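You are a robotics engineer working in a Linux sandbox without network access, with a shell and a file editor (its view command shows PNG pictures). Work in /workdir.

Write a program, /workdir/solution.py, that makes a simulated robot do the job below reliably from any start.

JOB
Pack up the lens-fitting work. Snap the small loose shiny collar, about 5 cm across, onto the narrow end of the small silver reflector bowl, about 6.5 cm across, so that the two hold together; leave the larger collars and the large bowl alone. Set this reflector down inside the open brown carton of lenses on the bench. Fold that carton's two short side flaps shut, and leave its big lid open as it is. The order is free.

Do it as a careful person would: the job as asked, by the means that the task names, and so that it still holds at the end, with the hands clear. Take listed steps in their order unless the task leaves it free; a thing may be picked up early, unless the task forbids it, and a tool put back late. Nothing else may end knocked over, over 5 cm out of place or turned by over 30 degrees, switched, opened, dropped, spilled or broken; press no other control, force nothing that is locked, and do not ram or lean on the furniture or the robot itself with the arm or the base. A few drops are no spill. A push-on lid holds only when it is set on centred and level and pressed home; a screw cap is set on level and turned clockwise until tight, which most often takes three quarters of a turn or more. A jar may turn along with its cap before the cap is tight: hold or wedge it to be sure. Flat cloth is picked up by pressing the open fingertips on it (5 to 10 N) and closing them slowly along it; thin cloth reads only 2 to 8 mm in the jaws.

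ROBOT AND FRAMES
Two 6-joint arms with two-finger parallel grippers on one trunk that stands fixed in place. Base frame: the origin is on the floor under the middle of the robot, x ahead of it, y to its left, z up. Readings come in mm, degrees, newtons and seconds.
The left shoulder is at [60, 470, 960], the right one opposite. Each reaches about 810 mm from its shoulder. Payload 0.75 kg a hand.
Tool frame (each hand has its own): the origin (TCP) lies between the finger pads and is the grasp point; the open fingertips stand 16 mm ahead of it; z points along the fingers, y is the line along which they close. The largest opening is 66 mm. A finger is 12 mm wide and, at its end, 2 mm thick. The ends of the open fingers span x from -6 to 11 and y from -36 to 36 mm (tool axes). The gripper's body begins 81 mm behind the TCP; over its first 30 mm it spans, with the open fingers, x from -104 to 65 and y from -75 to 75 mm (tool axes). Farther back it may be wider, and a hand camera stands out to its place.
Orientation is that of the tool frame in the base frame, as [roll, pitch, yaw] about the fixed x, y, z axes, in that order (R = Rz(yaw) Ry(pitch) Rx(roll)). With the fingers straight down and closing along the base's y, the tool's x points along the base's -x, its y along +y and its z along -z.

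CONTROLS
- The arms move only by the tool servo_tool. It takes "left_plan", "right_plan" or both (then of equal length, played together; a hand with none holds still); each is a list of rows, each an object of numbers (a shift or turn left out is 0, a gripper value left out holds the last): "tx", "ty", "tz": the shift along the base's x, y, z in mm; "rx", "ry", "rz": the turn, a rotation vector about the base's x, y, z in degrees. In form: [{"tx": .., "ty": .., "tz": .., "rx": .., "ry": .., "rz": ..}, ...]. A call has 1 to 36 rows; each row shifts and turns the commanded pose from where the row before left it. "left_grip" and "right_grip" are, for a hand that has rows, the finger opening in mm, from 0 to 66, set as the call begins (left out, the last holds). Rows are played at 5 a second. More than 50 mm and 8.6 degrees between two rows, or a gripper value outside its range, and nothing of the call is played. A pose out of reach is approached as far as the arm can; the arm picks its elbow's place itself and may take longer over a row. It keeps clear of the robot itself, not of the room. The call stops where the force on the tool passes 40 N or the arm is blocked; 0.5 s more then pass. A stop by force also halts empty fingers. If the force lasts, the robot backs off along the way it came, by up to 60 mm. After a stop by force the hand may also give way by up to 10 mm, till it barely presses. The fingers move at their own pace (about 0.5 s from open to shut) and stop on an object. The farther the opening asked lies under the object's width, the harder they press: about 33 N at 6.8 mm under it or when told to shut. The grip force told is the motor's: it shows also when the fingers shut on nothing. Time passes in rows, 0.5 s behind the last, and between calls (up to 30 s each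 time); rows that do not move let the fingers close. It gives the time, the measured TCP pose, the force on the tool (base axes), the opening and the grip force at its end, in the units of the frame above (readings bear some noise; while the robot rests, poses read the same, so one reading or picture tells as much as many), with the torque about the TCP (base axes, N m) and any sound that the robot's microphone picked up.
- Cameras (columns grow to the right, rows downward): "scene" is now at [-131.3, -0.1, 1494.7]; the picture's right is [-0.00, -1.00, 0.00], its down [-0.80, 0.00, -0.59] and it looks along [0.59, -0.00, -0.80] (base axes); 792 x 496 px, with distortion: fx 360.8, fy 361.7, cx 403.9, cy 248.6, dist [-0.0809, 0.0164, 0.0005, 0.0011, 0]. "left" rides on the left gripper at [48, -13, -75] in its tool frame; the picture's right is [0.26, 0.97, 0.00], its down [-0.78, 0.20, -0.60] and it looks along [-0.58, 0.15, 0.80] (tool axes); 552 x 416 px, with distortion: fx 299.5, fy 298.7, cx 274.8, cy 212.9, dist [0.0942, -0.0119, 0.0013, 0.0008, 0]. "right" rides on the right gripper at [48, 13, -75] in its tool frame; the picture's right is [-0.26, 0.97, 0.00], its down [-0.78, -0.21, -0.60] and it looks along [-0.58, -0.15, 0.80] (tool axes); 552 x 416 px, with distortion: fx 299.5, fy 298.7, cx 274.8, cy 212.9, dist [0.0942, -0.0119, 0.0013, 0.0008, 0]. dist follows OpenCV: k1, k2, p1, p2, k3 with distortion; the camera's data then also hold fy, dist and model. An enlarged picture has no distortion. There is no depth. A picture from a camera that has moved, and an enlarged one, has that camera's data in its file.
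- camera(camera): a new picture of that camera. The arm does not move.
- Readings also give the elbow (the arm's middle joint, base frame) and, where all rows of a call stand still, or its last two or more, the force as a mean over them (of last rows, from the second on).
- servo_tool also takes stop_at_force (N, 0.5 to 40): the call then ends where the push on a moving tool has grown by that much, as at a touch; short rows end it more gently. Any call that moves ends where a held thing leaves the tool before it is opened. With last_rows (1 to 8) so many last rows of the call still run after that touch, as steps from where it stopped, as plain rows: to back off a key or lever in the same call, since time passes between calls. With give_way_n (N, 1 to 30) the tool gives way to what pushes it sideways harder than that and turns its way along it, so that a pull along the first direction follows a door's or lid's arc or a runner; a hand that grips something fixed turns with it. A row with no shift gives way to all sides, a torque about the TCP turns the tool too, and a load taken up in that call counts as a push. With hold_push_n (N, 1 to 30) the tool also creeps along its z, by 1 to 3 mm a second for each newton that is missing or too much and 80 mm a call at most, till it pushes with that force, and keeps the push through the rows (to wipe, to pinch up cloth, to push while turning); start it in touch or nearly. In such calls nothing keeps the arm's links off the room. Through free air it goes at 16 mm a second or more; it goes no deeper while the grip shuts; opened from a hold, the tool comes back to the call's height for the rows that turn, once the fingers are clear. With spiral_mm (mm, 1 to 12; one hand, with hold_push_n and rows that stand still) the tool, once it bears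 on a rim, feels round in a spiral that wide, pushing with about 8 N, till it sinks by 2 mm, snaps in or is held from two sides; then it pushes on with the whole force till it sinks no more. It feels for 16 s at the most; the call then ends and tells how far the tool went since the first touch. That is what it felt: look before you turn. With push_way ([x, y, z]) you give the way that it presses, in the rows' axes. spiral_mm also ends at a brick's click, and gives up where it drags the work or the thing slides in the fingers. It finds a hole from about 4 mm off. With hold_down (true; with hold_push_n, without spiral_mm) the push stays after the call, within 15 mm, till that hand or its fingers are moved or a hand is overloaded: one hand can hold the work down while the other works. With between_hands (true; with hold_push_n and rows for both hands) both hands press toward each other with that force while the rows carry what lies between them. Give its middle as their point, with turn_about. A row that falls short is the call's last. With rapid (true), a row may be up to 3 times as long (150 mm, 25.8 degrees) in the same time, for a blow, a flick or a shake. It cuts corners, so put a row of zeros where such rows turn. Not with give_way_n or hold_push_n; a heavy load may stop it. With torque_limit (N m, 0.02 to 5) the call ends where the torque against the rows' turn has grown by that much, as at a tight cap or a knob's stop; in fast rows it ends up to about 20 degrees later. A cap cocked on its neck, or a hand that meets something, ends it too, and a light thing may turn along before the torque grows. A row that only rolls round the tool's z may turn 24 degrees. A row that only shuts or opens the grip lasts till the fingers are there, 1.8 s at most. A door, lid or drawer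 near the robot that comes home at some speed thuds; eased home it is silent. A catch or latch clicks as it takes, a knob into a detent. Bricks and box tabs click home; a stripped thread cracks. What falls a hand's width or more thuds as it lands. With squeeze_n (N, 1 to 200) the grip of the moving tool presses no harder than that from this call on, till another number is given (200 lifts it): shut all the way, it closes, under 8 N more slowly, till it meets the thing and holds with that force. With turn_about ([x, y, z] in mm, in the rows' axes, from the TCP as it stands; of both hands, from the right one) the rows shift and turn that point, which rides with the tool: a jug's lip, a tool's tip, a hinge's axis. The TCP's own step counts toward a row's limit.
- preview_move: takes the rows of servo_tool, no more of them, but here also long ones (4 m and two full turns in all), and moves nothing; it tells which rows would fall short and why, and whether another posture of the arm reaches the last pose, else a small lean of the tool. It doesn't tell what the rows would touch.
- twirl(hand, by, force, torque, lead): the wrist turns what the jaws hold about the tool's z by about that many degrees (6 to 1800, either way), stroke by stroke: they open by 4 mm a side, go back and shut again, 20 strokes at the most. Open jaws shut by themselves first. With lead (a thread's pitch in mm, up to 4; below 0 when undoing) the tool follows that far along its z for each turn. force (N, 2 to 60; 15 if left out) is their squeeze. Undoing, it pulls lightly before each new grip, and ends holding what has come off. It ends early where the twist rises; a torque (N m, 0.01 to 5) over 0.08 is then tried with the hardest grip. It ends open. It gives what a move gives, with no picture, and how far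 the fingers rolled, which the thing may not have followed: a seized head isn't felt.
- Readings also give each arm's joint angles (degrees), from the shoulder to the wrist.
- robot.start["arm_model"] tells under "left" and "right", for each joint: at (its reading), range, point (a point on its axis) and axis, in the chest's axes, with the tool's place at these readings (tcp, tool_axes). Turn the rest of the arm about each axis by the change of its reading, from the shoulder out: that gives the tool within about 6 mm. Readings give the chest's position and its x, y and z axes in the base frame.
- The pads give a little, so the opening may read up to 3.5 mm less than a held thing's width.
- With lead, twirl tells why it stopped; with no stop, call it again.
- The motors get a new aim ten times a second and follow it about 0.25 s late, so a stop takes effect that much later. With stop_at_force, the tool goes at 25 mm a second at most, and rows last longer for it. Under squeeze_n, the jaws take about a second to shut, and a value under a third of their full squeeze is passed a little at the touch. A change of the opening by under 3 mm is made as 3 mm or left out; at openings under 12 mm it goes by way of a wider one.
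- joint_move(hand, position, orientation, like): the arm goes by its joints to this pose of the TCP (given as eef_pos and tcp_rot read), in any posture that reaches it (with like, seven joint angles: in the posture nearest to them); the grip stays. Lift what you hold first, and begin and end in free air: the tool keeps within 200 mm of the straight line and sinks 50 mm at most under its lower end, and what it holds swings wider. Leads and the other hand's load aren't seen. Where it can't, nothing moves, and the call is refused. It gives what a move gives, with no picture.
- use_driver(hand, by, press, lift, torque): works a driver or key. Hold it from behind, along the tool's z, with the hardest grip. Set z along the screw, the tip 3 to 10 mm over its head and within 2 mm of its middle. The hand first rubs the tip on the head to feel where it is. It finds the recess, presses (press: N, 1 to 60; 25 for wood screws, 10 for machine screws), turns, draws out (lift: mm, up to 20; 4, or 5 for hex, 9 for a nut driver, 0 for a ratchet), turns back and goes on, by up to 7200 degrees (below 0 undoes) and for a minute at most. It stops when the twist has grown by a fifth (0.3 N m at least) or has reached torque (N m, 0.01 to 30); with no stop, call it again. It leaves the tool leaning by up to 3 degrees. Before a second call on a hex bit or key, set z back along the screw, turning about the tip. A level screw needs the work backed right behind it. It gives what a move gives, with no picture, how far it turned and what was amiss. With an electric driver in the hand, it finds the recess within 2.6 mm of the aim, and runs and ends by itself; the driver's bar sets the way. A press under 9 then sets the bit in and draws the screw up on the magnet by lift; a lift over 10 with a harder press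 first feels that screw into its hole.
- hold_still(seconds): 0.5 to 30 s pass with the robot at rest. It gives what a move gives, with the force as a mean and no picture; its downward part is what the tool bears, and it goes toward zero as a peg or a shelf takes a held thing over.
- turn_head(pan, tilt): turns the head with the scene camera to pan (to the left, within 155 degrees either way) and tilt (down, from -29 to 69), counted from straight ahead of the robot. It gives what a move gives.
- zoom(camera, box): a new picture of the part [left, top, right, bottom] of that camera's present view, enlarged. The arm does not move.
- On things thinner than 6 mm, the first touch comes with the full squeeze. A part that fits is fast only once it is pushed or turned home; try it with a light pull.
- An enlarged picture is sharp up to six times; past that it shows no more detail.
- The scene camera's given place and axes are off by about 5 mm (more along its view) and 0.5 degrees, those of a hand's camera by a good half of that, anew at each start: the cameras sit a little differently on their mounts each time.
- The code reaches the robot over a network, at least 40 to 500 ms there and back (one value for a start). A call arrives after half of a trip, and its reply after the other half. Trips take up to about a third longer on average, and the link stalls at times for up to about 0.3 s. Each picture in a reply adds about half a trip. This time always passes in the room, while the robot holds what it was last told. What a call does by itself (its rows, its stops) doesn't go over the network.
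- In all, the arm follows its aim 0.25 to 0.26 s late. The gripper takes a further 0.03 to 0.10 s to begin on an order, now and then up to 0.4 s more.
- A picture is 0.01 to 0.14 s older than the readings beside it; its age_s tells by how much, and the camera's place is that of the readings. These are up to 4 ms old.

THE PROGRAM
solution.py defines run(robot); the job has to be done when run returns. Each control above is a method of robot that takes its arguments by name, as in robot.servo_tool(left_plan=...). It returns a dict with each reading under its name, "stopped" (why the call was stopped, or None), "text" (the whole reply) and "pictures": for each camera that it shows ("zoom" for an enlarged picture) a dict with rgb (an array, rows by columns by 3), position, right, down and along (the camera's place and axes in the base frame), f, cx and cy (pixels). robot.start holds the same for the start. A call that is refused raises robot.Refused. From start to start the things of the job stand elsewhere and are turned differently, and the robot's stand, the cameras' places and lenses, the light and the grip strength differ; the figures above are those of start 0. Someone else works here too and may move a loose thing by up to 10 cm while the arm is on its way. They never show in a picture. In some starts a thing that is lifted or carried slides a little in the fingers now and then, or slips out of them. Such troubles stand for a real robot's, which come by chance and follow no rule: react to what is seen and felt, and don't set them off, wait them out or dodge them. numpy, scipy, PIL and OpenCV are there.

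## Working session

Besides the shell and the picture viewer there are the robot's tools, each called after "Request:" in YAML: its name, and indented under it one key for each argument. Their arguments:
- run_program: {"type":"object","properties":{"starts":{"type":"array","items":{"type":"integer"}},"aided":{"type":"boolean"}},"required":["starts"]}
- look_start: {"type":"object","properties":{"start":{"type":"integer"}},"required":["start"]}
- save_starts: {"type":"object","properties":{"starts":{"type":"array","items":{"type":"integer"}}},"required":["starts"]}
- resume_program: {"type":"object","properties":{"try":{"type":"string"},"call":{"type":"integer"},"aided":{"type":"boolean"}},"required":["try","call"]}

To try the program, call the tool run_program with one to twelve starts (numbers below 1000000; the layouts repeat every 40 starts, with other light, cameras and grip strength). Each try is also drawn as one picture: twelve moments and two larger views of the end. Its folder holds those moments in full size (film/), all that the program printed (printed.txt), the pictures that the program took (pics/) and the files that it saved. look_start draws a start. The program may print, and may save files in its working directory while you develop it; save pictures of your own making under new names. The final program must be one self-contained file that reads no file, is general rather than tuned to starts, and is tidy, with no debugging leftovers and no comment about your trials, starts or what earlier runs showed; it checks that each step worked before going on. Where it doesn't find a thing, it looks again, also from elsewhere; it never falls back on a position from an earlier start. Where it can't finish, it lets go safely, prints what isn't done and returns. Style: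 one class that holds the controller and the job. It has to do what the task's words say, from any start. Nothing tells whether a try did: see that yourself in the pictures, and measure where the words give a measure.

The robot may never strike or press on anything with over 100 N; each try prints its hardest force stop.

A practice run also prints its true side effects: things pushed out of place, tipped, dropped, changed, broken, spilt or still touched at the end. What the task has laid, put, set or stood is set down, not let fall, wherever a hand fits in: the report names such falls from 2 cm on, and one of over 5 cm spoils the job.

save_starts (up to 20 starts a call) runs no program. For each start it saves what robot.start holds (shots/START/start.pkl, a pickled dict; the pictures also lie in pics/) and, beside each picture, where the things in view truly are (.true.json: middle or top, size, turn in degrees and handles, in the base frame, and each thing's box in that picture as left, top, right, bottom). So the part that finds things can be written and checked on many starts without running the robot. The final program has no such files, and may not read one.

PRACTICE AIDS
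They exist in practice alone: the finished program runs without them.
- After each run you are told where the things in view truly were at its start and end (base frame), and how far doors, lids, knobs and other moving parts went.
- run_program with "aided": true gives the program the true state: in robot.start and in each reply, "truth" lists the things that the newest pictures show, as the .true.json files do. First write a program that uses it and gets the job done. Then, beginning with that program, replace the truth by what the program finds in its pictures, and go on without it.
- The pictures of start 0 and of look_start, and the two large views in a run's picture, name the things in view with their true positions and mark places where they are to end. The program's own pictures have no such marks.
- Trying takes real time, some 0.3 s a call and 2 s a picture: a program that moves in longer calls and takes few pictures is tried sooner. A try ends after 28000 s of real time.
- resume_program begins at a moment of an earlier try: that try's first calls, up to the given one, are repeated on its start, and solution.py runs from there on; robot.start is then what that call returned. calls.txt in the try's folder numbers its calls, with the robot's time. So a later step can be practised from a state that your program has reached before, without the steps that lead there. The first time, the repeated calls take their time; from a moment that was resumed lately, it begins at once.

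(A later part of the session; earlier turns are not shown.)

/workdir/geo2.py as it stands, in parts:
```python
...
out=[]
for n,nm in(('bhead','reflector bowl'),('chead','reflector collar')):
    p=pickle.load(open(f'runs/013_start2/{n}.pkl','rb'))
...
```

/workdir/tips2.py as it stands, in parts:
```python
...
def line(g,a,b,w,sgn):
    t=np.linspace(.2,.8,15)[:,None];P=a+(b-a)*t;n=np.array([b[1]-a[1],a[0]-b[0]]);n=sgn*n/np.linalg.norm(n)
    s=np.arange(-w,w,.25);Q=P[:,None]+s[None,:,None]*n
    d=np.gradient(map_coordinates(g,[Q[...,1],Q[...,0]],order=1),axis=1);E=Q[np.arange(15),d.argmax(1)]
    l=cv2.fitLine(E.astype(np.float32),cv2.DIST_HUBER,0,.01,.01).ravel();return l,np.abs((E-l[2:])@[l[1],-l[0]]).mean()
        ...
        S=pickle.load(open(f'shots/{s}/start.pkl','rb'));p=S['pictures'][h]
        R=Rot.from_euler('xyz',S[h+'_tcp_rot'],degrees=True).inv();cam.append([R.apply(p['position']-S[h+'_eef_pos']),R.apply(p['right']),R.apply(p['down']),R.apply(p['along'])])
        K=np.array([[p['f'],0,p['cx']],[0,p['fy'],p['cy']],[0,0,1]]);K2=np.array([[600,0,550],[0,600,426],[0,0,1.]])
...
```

View /workdir/v/a.png

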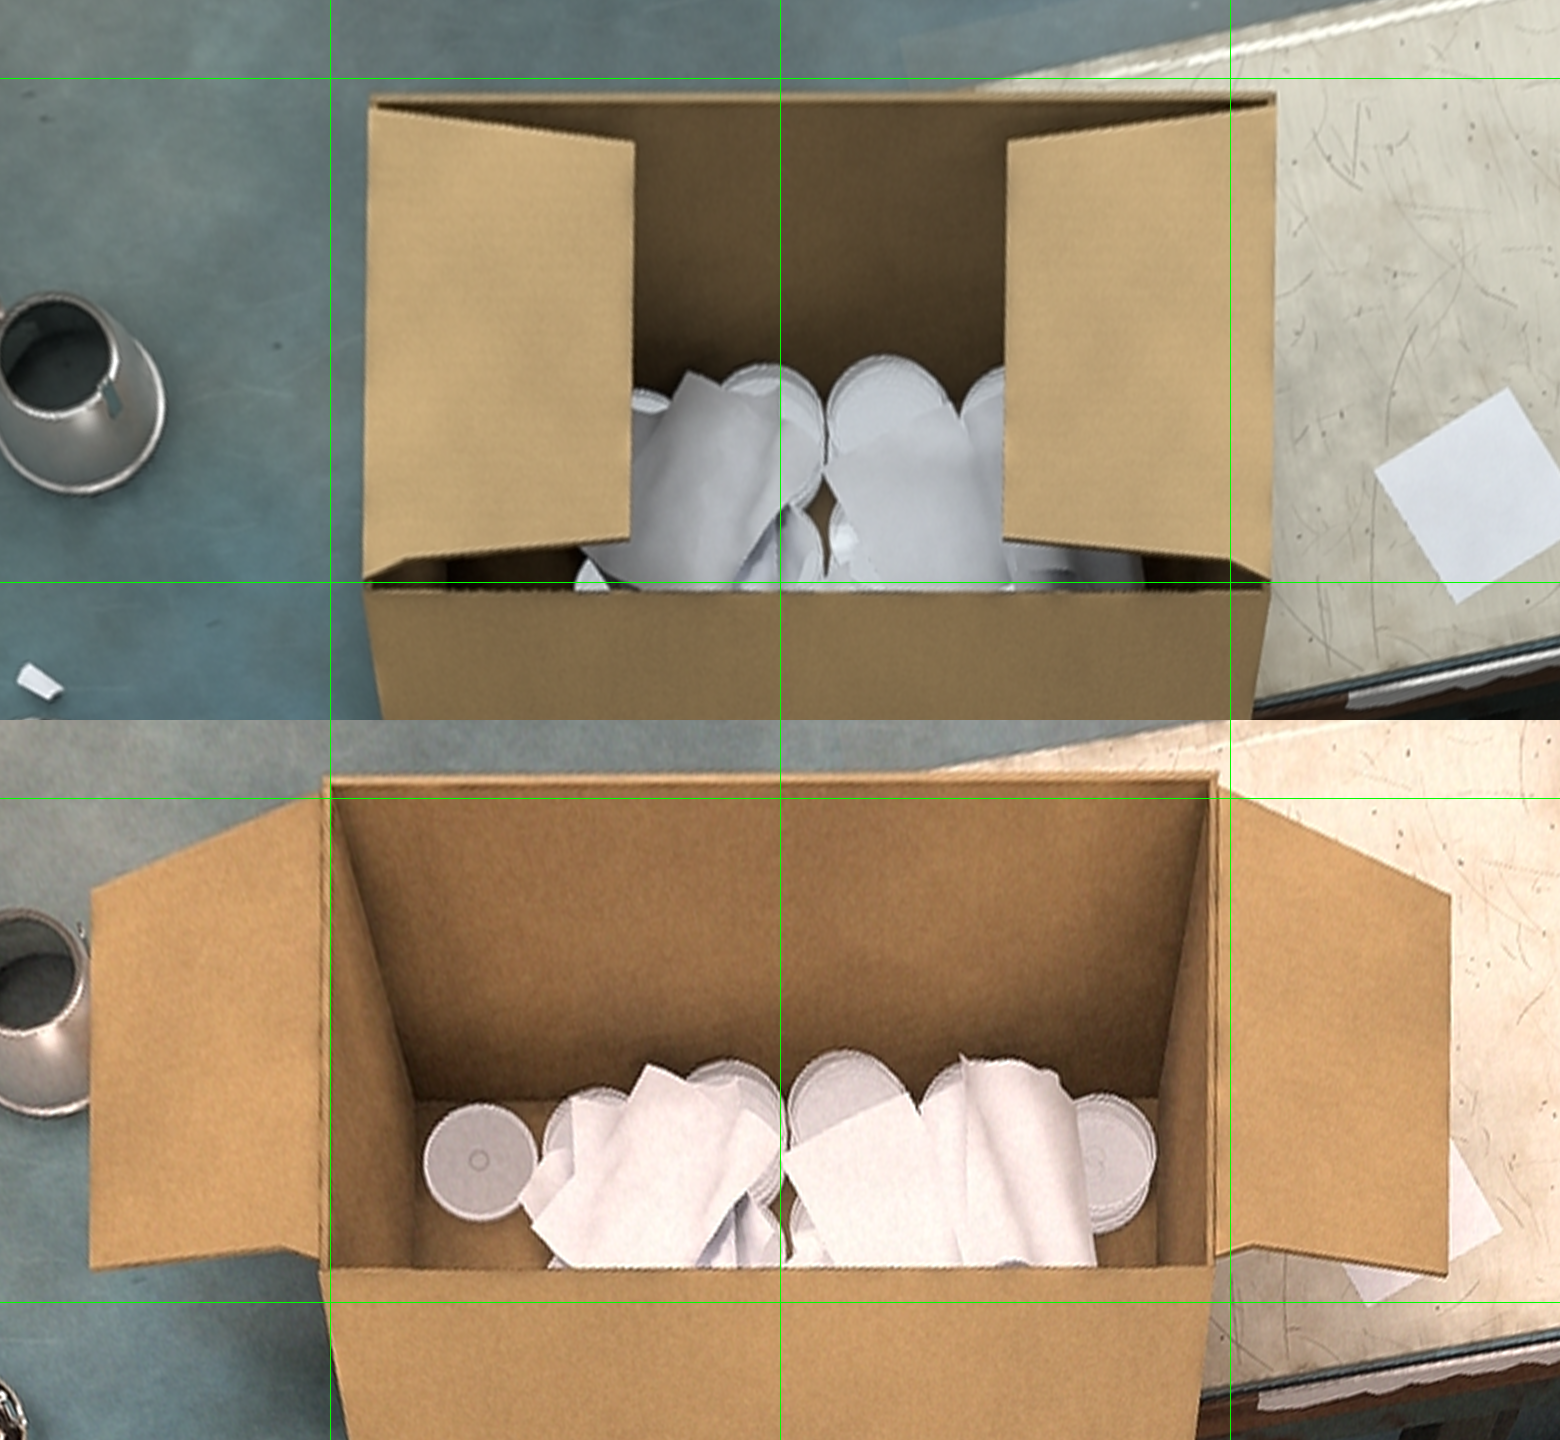

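```bash
cd /workdir
cat > vis.py <<'E'
import numpy as np
from scipy.ndimage import gaussian_filter, map_coordinates, maximum_filter
from scipy.spatial.transform import Rotation as Rot

UP = np.array([0.0, 0.0, 1.0])
LEVEL = Rot.identity()

# Round parts, measured from their foot. A ring is (radius, height, offset of a rolled edge's outline,
# +1 where it gets brighter outward); the body is a stack of discs (radius, height) that hide what lies behind.
BOWL = dict(name='bowl',
            rings=[(23.1, 24.1, -1.6, 1), (34.8, 1.7, 0, -1), (32.7, 2.0, 0, 1)],
            body=[(32, 6), (30.5, 12), (28, 18), (25.5, 24)])
COLLAR = dict(name='collar',
              rings=[(25.85, 13.2, -0.85, 1), (7.8, 27.5, 0, 1)],
              body=[(26.7, 0), (26.7, 6), (26.7, 13), (16.5, 17), (14, 22), (11.5, 27)])
SEAT = 25.5
REFLECTOR = dict(name='reflector',
                 rings=[(r, z + SEAT, t, s) for r, z, t, s in COLLAR['rings']] + BOWL['rings'][1:],
                 body=BOWL['body'] + [(r, z + SEAT) for r, z in COLLAR['body']])
CLIP_RADIUS, CLIP_WIDTH, CLIP_TOP = 28.3, 6.0, 32.5
FINGER_OUTLINE = np.array([(10.4, 37.6, 6), (8.5, 33, 16), (-1.6, 33, 16), (-5.6, 34, 6)])
BENCH, RIM, HALF_DEPTH, HINGE, FLAP = 760.0, 881.5, 83.0, 150.0, 88.0
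FLAP_OPEN = 195.0


def unit(vectors):
    return vectors / np.linalg.norm(vectors, axis=-1, keepdims=True)


def yawed(degrees):
    return Rot.from_euler('z', degrees, degrees=True)


def project(pic, points):
    rays = points - pic['position']
    depth = rays @ pic['along']
    return pic['cx'] + pic['f'] * (rays @ pic['right']) / depth, pic['cy'] + pic['f'] * (rays @ pic['down']) / depth


def sample(pic, image, points):
    col, row = project(pic, points)
    return map_coordinates(image, [row, col], order=1, cval=np.nan)


def grey(pic):
    return pic['rgb'].mean(2)


def brownness(pic):
    rgb = pic['rgb'] + 6.0
    return 200 * np.clip((rgb[..., 0] - rgb[..., 2]) / (rgb[..., 0] + rgb[..., 2]), 0.05, 0.3)


def blurred(pic, image, point, mm):
    return gaussian_filter(image, max(0.6, mm * pic['f'] / np.linalg.norm(point - pic['position'])))


def discs(shape, foot, rot):
    return [(foot + rot.apply([0, 0, z]), r) for r, z in shape['body']]


def in_sight(points, eye, cover):
    clear = np.ones(len(points), bool)
    for centre, radius in cover:
        share = (centre[2] - points[:, 2]) / (eye[2] - points[:, 2])
        clear &= (share < 0) | (np.linalg.norm(points + share[:, None] * (eye - points) - centre, axis=1) > radius)
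    return clear


def ring_edges(shape, foot, rot, eye, cover=(), count=72):
    """Visible edge points of a round part, the direction in which each gets brighter, and its ring's number."""
    angle = np.arange(count) * 2 * np.pi / count
    radial = np.c_[np.cos(angle), np.sin(angle), np.zeros(count)]
    local_eye = rot.inv().apply(eye - foot)
    edges = []
    for number, (radius, height, offset, sign) in enumerate(shape['rings']):
        points = radius * radial + height * UP
        normals = unit(np.cross(np.cross(UP, radial), local_eye - points))
        points += offset * normals
        seen = in_sight(points, local_eye, [(z * UP, r) for r, z in shape['body'] if z > height + 2])
        points = foot + rot.apply(points)
        seen &= in_sight(points, eye, cover)
        edges.append((points[seen], sign * rot.apply(normals)[seen], np.full(seen.sum(), number)))
    return [np.concatenate(part) for part in zip(*edges)]


def line_edges(lines, foot, rot, eye, spacing):
    """Edge points along straight lines; the normals point to the left of each line, as the eye sees it."""
    edges = []
    for number, (start, end) in enumerate(lines):
        start, end = foot + rot.apply(start), foot + rot.apply(end)
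        points = np.linspace(start, end, int(np.linalg.norm(end - start) / spacing) + 4)[1:-1]
        edges.append((points, unit(np.cross(eye - points, end - start)), np.full(len(points), number)))
    return [np.concatenate(part) for part in zip(*edges)]


def flap_lines(side, angle):
    """The three free edges of a side flap, anticlockwise round it as seen from above."""
    reach = FLAP * np.array([0, -side * np.cos(np.radians(angle)), np.sin(np.radians(angle))])
    corners = np.array([(78, side * HINGE, 0), (66, side * HINGE, 0) + reach,
                        (-66, side * HINGE, 0) + reach, (-74, side * HINGE, 0)])
    corners = corners if reach[1] > 0 else corners[::-1]
    return list(zip(corners, corners[1:]))


def carton_lines(flaps):
    """Where the carton's brown ends, about the middle of its rim, with the brown on each line's left."""
    lid = np.array([-55, 0, -71])
    far_right, far_left, near_left, near_right = (
        np.array([u * HALF_DEPTH, v * (HINGE + 1), 0]) for u, v in ((1, -1), (1, 1), (-1, 1), (-1, -1)))
    lines = [(far_right, far_left), (near_left, near_left + lid), (near_right + lid, near_right),
             (near_right * [1, 0.4, 1], near_left * [1, 0.4, 1])]
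    for side, rim in ((1, (far_left, near_left)), (-1, (near_right, far_right))):
        lines += flap_lines(side, flaps[side]) if flaps[side] > 90 else [rim]
    return lines


def contrast(pic, image, edges, shifts, width, limit):
    """How well the edges match the picture when moved by each of the shifts."""
    points, normals, numbers = edges
    scores = []
    for number in np.unique(numbers):
        at, step = points[numbers == number] + shifts[:, None], width * normals[numbers == number]
        rise = sample(pic, image, at + step) - sample(pic, image, at - step)
        scores.append(np.nan_to_num(np.clip(rise / limit, -1, 1)).mean(1))
    return np.mean(scores, 0) + np.min(scores, 0)


def refine(pic, image, edges_at, foot, rot, freedom, windows):
    """Fit a pose to the picture's edges. freedom is the doubt in x, y, z (mm) and about them (degrees).
    Also gives the share of the edge points that found their edge, for each ring or line."""
    weight = 1 / np.r_[freedom[:3], np.radians(freedom[3:])] ** 2
    moved = np.zeros(6)
    for window in windows:
        points, normals, numbers = edges_at(foot, rot)
        offsets = np.linspace(-window, window, 41)
        profile = sample(pic, blurred(pic, image, foot, window / 8), points[:, None] + offsets[:, None] * normals[:, None])
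        rise = np.nan_to_num(profile[:, 4:] - profile[:, :-4])
        best = (rise * np.exp(-(offsets[2:-2] / window) ** 2)).argmax(1)
        found = (rise.max(1) > 2.5) & (best > 0) & (best < 36)
        gap = offsets[2 + best]
        rows = np.c_[normals, np.cross(points - foot, normals)]
        change = np.zeros(6)
        for spread in (window, window / 2, window / 4, window / 6, window / 6):
            trust = found / (1 + ((gap - rows @ change) / spread) ** 2) / (window / 3) ** 2
            change = np.linalg.solve((rows.T * trust) @ rows + np.diag(weight), (rows.T * trust) @ gap - weight * moved)
        moved += change
        foot, rot = foot + change[:3], Rot.from_rotvec(change[3:]) * rot
    good = found & (np.abs(gap - rows @ change) < window / 3)
    return foot, rot, np.array([good[numbers == number].mean() for number in np.unique(numbers)])


def grid(*axes):
    return np.stack(np.meshgrid(*axes, indexing='ij'), -1)


def candidates(pic, shape, centre, span, heights=(0,), rot=LEVEL, cover=(), count=3):
    """The likeliest places of a round part within the span (x, y) of the centre."""
    shifts = grid(np.arange(-span[0], span[0] + 1, 1.5), np.arange(-span[1], span[1] + 1, 1.5), heights)
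    edges = ring_edges(shape, centre, rot, pic['position'], cover, 28)
    image = np.log(blurred(pic, grey(pic), centre, 0.8) + 10)
    score = contrast(pic, image, edges, shifts.reshape(-1, 3), 1.4, 0.3).reshape(shifts.shape[:3])
    peaks = score == maximum_filter(score, (15, 15, 9))
    return centre + shifts[peaks][np.argsort(-score[peaks])[:count]]


def fit_part(pic, shape, foot, rot, freedom, cover=()):
    foot, rot, match = refine(pic, grey(pic), lambda f, r: ring_edges(shape, f, r, pic['position'], cover),
                              foot, rot, freedom, (3, 2.5, 2, 1.5, 1.2, 1, 1))
    return foot, rot, min(match.mean(), match.min() + 0.25)


def clip_heading(pic, foot, rot):
    """The direction of the line through the bowl's two clips."""
    angle = np.radians(np.arange(0, 360, 1.0))
    heights = np.linspace(CLIP_TOP - 9, CLIP_TOP - 0.5, 14)
    wall = np.c_[CLIP_RADIUS * np.cos(angle), CLIP_RADIUS * np.sin(angle), 0 * angle] + heights[:, None, None] * UP
    image = np.log(blurred(pic, grey(pic), foot, 0.2) + 15)
    strip = sample(pic, image, foot + rot.apply(wall.reshape(-1, 3)).reshape(wall.shape))
    rise = np.nan_to_num(np.roll(strip, -1, 1) - np.roll(strip, 1, 1))
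    side = maximum_filter(np.abs(np.clip(rise, -0.12, 0.12).mean(0)), 3, mode='wrap')
    half = round(np.degrees(CLIP_WIDTH / 2 / CLIP_RADIUS))
    score = np.sqrt(np.roll(side, half) * np.roll(side, -half))
    return float(np.argmax(score[:180] + score[180:]))


def fit_carton(pic, flaps, guess=None):
    """The middle of the carton's rim, its turn, and how well it matches."""
    image, lines, eye = brownness(pic), carton_lines(flaps), pic['position']
    if guess is None:
        centre = eye + pic['along'] * (RIM - eye[2]) / pic['along'][2]
        shifts = grid(np.arange(-300, 301, 10), np.arange(-400, 401, 10), [0]).reshape(-1, 3)
        soft, best = blurred(pic, image, centre, 5), -np.inf
        for yaw in range(-40, 41, 4):
            score = contrast(pic, soft, line_edges(lines, centre, yawed(yaw), eye, 30), shifts, 10, 25)
            if score.max() > best:
                best, guess = score.max(), (centre + shifts[score.argmax()], yawed(yaw))
    foot, rot, match = refine(pic, image, lambda f, r: line_edges(lines, f, r, eye, 6), *guess,
                              (50, 50, 0.01, 0.01, 0.01, 20), (25, 18, 12, 8, 6))
    return foot, rot, match.mean()


def flap_angle(pic, carton, side):
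    angles = np.arange(0, 205, 5)
    image = np.log(blurred(pic, grey(pic), carton[0], 1.0) + 10)
    scores = []
    for angle in angles:
        points, normals, numbers = line_edges(flap_lines(side, angle), *carton, pic['position'], 4)
        rise = np.max([np.abs(sample(pic, image, points + (k + 2) * normals) - sample(pic, image, points + (k - 2) * normals))
                       for k in (-2, 0, 2)], 0)
        scores.append(np.nan_to_num(np.minimum(rise, 0.15)).mean())
    return float(angles[np.argmax(scores)])


def mount_error(pic, pos, rot):
    """How far the open fingertips seem to lie from their place, in the picture of their hand's camera."""
    outlines = (FINGER_OUTLINE, (FINGER_OUTLINE * [1, -1, 1])[::-1])
    lines = [line for outline in outlines for line in zip(outline, outline[1:])]
    seen, _, match = refine(pic, np.minimum(grey(pic), 90), lambda f, r: line_edges(lines, f, r, pic['position'], 1),
                            pos, rot, (4, 4, 4, 0.01, 0.01, 0.01), (7, 5, 3, 2, 1))
    return seen - pos, match.mean()
E
cat > tv.py <<'E'
import pickle,sys,time,glob,cv2
from vis import *
np.set_printoptions(precision=1,suppress=True,linewidth=160)
def L(f): return pickle.load(open(f,'rb'))
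def draw(p,edges,crop=None):
    im=np.ascontiguousarray(p['rgb'][...,::-1])
    for pts,n,_ in edges:
        for c,r,c2,r2 in zip(*project(p,pts),*project(p,pts+n*.8)): cv2.circle(im,(int(round(c)),int(round(r))),0,(0,0,255),-1)
    return im
if __name__=='__main__':
    for f,fl in(('013_start2/carton0',(195,195)),('013_start2/carton1',(0,195)),('013_start2/carton2',(0,0)),('014_start0/carton0',(195,195)),('014_start0/scene0',(195,195))):
        p=L(f'runs/{f}.pkl');t=time.time();F,R,m=fit_carton(p,{1:fl[0],-1:fl[1]})
        print(f,F,R.as_euler('xyz',degrees=True)[2].round(1),m.round(2),flap_angle(p,(F,R),1),flap_angle(p,(F,R),-1),round(time.time()-t,1))
    p=L('runs/013_start2/bench.pkl')
    for sh in(BOWL,COLLAR):
        t=time.time()
        for c in candidates(p,sh,np.array([520,300,760.]),(200,260),count=4):
            F,R,m=fit_part(p,sh,c,LEVEL,(5,5,.01,.01,.01,.01));print(sh['name'],F,m.round(2),round(time.time()-t,1))
    fs=[(f,BOWL) for f in ['runs/013_start2/bhead.pkl']+sorted(glob.glob('runs/006_start4/bowl?.pkl')+glob.glob('runs/013_start2/b?.pkl'))]+[(f,COLLAR) for f in ['runs/013_start2/chead.pkl']+sorted(glob.glob('runs/005_start4/col?.pkl')+glob.glob('runs/013_start2/c?.pkl'))]
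    ims=[]
    for f,sh in fs:
        p=L(f);T=p['truth'].get('reflector '+sh['name']);X=np.r_[T['centre'][:2],760.];head='head' in f
        c=candidates(p,sh,X,(30,30),(0,) if head else(-10,0,10))[0]
        F,R,m=fit_part(p,sh,c,LEVEL,(10,10,.01,.01,.01,.01) if head else(10,10,15,6,6,.01))
        s=''
        if sh is BOWL: s='clip err %d'%((clip_heading(p,F,R)-T['yaw']+90)%180-90)
        if not head:
            r=p['read'];Rt=Rot.from_euler('xyz',r['left_tcp_rot'],degrees=True);e,mm=mount_error(p,np.array(r['left_eef_pos']),Rt);s+=' mount %s %.2f'%(Rt.inv().apply(e),mm)
        print(f[5:],F-X,R.as_rotvec(degrees=True)[:2],m.round(2),s)
        ims.append(cv2.resize(draw(p,[ring_edges(sh,F,R,p['position'])]),(552,416)))
    cv2.imwrite('v/a.png',np.vstack([np.hstack([ims[i] for i in r]) for r in((1,3,5),(10,12,14))]))
E
python3 tv.py
```

```text
013_start2/carton0 [ 404.6 -129.6  881.5] -10.0 0.82 195.0 195.0 2.3
013_start2/carton1 [ 407.9 -130.   881.5] -12.4 0.97 5.0 195.0 1.9
013_start2/carton2 [ 414.3 -112.8  881.5] -12.5 1.0 0.0 5.0 1.4
014_start0/carton0 [472.4 -65.2 881.5] -10.0 0.98 195.0 195.0 2.0
014_start0/scene0 [471.9 -62.3 881.5] -10.1 0.86 195.0 195.0 1.9
bowl [558.7 157.3 760. ] 0.94 1.8
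bowl [530.8 554.1 760. ] 0.43 1.8
bowl [704.6 521.5 760. ] 0.44 1.8
bowl [677.5 430.5 760. ] 0.44 1.9
collar [405.1 200.1 760. ] 0.89 1.3
collar [673.  431.2 760. ] 0.27 1.3
collar [386.3 196.1 760. ] 0.32 1.4
collar [569.2 155.9 760. ] 0.34 1.5
013_start2/bhead.pkl [ -4.7 -12.1   0. ] [-0. -0.] 0.91 clip err -1
006_start4/bowl0.pkl [3.7 2.1 1.7] [-0.2  0. ] 0.9 clip err 3 mount [ 2.  -4.8 -0.3] 0.04
006_start4/bowl1.pkl [1.7 3.  1. ] [0.6 0.5] 0.88 clip err 2 mount [-0.  -0.5 -0.1] 0.01
006_start4/bowl2.pkl [-0.1  7.1  2.9] [ 1.1 -1. ] 0.99 clip err 3 mount [-0.  -1.2 -0.3] 0.01
006_start4/bowl3.pkl [ 3.3 -5.7  5.1] [-3.5  0.8] 0.96 clip err 2 mount [-5.3  0.2 -2. ] 0.06
006_start4/bowl4.pkl [4.1 8.6 3.5] [ 0.  -2.4] 0.98 clip err -75 mount [0. 0. 0.] 0.00
013_start2/b0.pkl [ 5.7 -3.   1.4] [ 1.8 -2.8] 0.93 clip err -7 mount [-1.2 -5.8 -2.3] 0.08
013_start2/b1.pkl [ 3.5 -4.2  0.4] [ 2.  -2.4] 0.91 clip err -4 mount [-0.5 -5.6 -1.9] 0.04
013_start2/b2.pkl [-0.2 -3.1  0.1] [ 1.1 -6. ] 0.85 clip err 3 mount [-2.  -5.8 -0.4] 0.08
013_start2/chead.pkl [ -5.5 -10.1   0. ] [ 0. -0.] 0.78 
005_start4/col5.pkl [3.7 3.2 3.7] [ 2.7 -2.4] 0.58  mount [-1.5 -2.5  0.5] 0.32
005_start4/col6.pkl [3.7 2.6 2.9] [1.6 1.2] 0.87  mount [ 4.3 -4.1 -0.8] 0.07
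005_start4/col7.pkl [0.  7.2 3.8] [ 1.5 -1.1] 0.88  mount [-5.2  2.5 -2.1] 0.05
005_start4/col8.pkl [ 3.4 -6.   4.9] [-3.4  0.8] 0.84  mount [-4.1  1.9 -1.7] 0.05
005_start4/col9.pkl [5.1 8.6 4. ] [-0.2 -2.9] 0.74  mount [-0.  -0.6 -0.2] 0.01
013_start2/c0.pkl [ 6.2 -0.1  2.1] [ 1.6 -2.4] 0.86  mount [-1.5 -5.8 -0.4] 0.08
013_start2/c1.pkl [ 3.4 -1.5  1.7] [ 0.6 -1.6] 0.83  mount [-3.9  1.7 -1.5] 0.03
013_start2/c2.pkl [-1.1 -1.6 -0.6] [ 1.2 -3.6] 0.92  mount [-1.8  0.7 -0.7] 0.03
```

```bash
cd /workdir && sed -i 's/outlines = (FINGER_OUTLINE, (FINGER_OUTLINE \* \[1, -1, 1\])\[::-1\])/outlines = (FINGER_OUTLINE[::-1], FINGER_OUTLINE * [1, -1, 1])/' vis.py && python3 tv.py | grep mount
```

```text
006_start4/bowl0.pkl [3.7 2.1 1.7] [-0.2  0. ] 0.9 clip err 3 mount [-3.5  1.7 -1. ] 0.88
006_start4/bowl1.pkl [1.7 3.  1. ] [0.6 0.5] 0.88 clip err 2 mount [-3.6  1.2 -3. ] 0.26
006_start4/bowl2.pkl [-0.1  7.1  2.9] [ 1.1 -1. ] 0.99 clip err 3 mount [-3.6  1.2 -0.8] 0.71
006_start4/bowl3.pkl [ 3.3 -5.7  5.1] [-3.5  0.8] 0.96 clip err 2 mount [-3.2  0.9 -1.6] 0.57
006_start4/bowl4.pkl [4.1 8.6 3.5] [ 0.  -2.4] 0.98 clip err -75 mount [-3.4  1.7 -1.3] 0.18
013_start2/b0.pkl [ 5.7 -3.   1.4] [ 1.8 -2.8] 0.93 clip err -7 mount [-0.8 -0.6  0.6] 0.99
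013_start2/b1.pkl [ 3.5 -4.2  0.4] [ 2.  -2.4] 0.91 clip err -4 mount [-0.8 -0.9  1. ] 0.99
013_start2/b2.pkl [-0.2 -3.1  0.1] [ 1.1 -6. ] 0.85 clip err 3 mount [-1.3 -0.8  0.9] 1.00
005_start4/col5.pkl [3.7 3.2 3.7] [ 2.7 -2.4] 0.58  mount [-3.8  1.6 -0.5] 1.00
005_start4/col6.pkl [3.7 2.6 2.9] [1.6 1.2] 0.87  mount [-3.7  1.6 -1.6] 0.96
005_start4/col7.pkl [0.  7.2 3.8] [ 1.5 -1.1] 0.88  mount [-3.6  1.3 -0.5] 0.85
005_start4/col8.pkl [ 3.4 -6.   4.9] [-3.4  0.8] 0.84  mount [-2.9  0.9 -0.8] 0.73
005_start4/col9.pkl [5.1 8.6 4. ] [-0.2 -2.9] 0.74  mount [-2.8  2.  -2.9] 0.34
013_start2/c0.pkl [ 6.2 -0.1  2.1] [ 1.6 -2.4] 0.86  mount [-0.7 -0.9  0.7] 0.99
013_start2/c1.pkl [ 3.4 -1.5  1.7] [ 0.6 -1.6] 0.83  mount [-0.7 -0.8  0.7] 0.99
013_start2/c2.pkl [-1.1 -1.6 -0.6] [ 1.2 -3.6] 0.92  mount [-1.1 -0.9  0.3] 1.00
```

View /workdir/v/a.png

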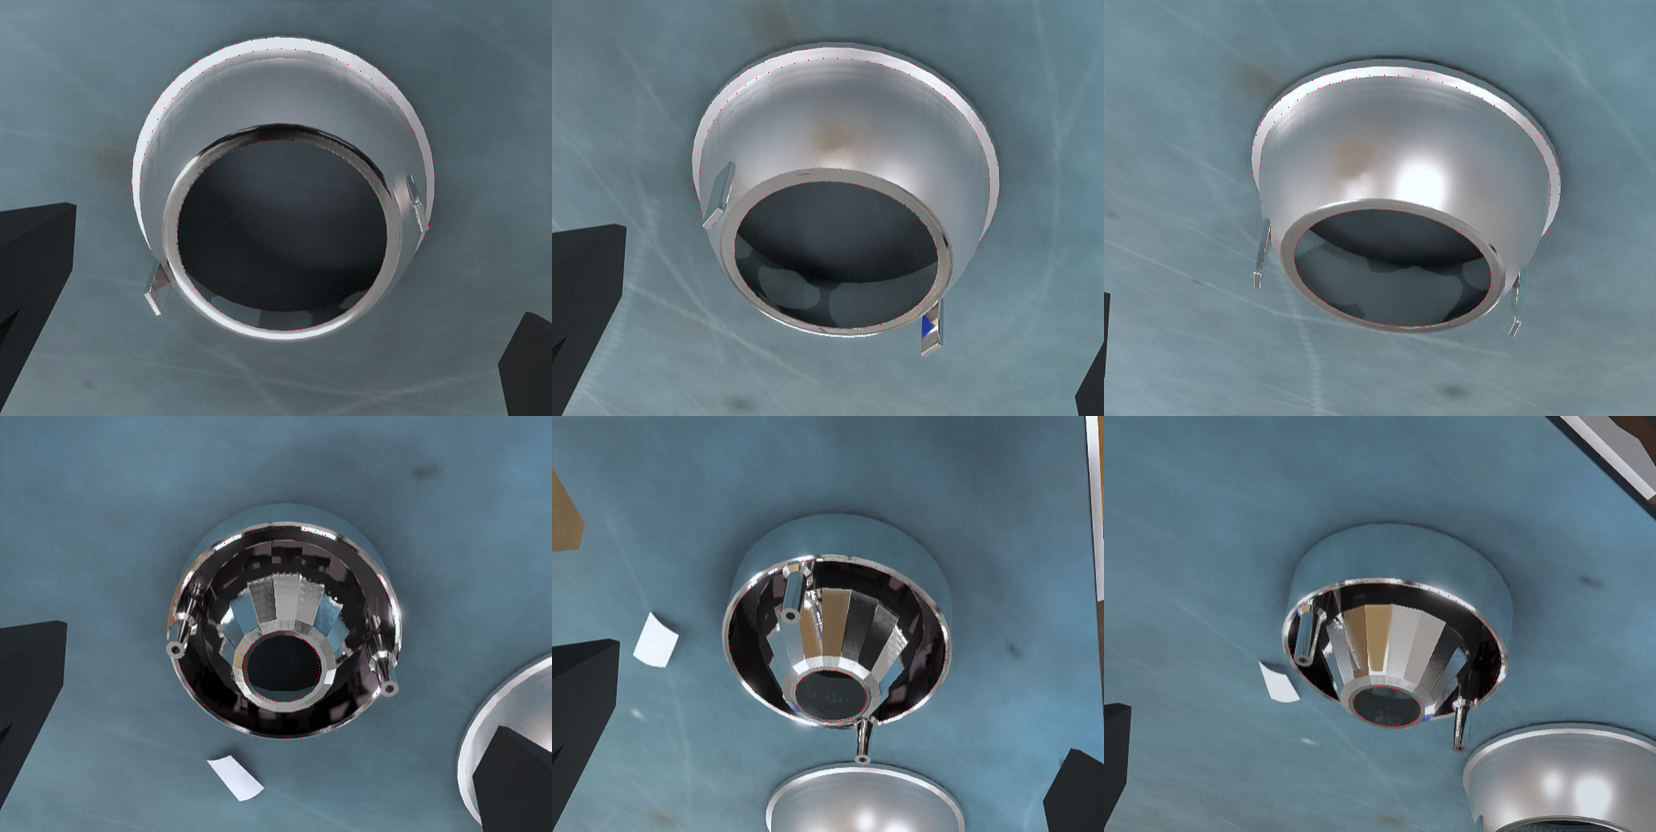

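```bash
cd /workdir && python3 - <<'E'
import pickle
for f in('runs/006_start4/bowl2.pkl','runs/006_start4/bowl2_full.pkl','runs/013_start2/bench.pkl','runs/013_start2/scene1.pkl'):
    p=pickle.load(open(f,'rb'));print({k:v for k,v in p.items() if k not in('rgb','read','truth')})
E
```

```text
{'position': array([508.9, 272.8, 898.8]), 'right': array([-0.9567,  0.2799, -0.0795]), 'down': array([0.0921, 0.5502, 0.83  ]), 'along': array([ 0.2761,  0.7867, -0.5522]), 'f': 741.2, 'cx': 309.0, 'cy': 410.3, 'age_s': 0.047}
{'position': array([508.8, 272.8, 898.8]), 'right': array([-0.9567,  0.28  , -0.0792]), 'down': array([0.0923, 0.55  , 0.83  ]), 'along': array([ 0.276 ,  0.7868, -0.5521]), 'f': 299.5, 'cx': 274.8, 'cy': 212.9, 'fy': 298.7, 'dist': array([ 0.0942, -0.0119,  0.0013,  0.0008,  0.    ]), 'model': 'radial', 'age_s': 0.038}
{'position': array([-128.5,   10.9, 1499.4]), 'right': array([ 0.1383, -0.9904,  0.    ]), 'down': array([-0.7594, -0.1061, -0.6419]), 'along': array([ 0.6358,  0.0888, -0.7668]), 'f': 1216.5, 'cx': 574.2, 'cy': 327.2, 'age_s': 0.048}
{'position': array([-128.5,   10.9, 1499.4]), 'right': array([ 0.1383, -0.9904,  0.    ]), 'down': array([-0.7594, -0.1061, -0.6419]), 'along': array([ 0.6358,  0.0888, -0.7668]), 'f': 434.1, 'cx': 403.9, 'cy': 248.6, 'fy': 435.2, 'dist': array([-0.0809,  0.0164,  0.0005,  0.0011,  0.    ]), 'model': 'radial', 'age_s': 0.034}
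```

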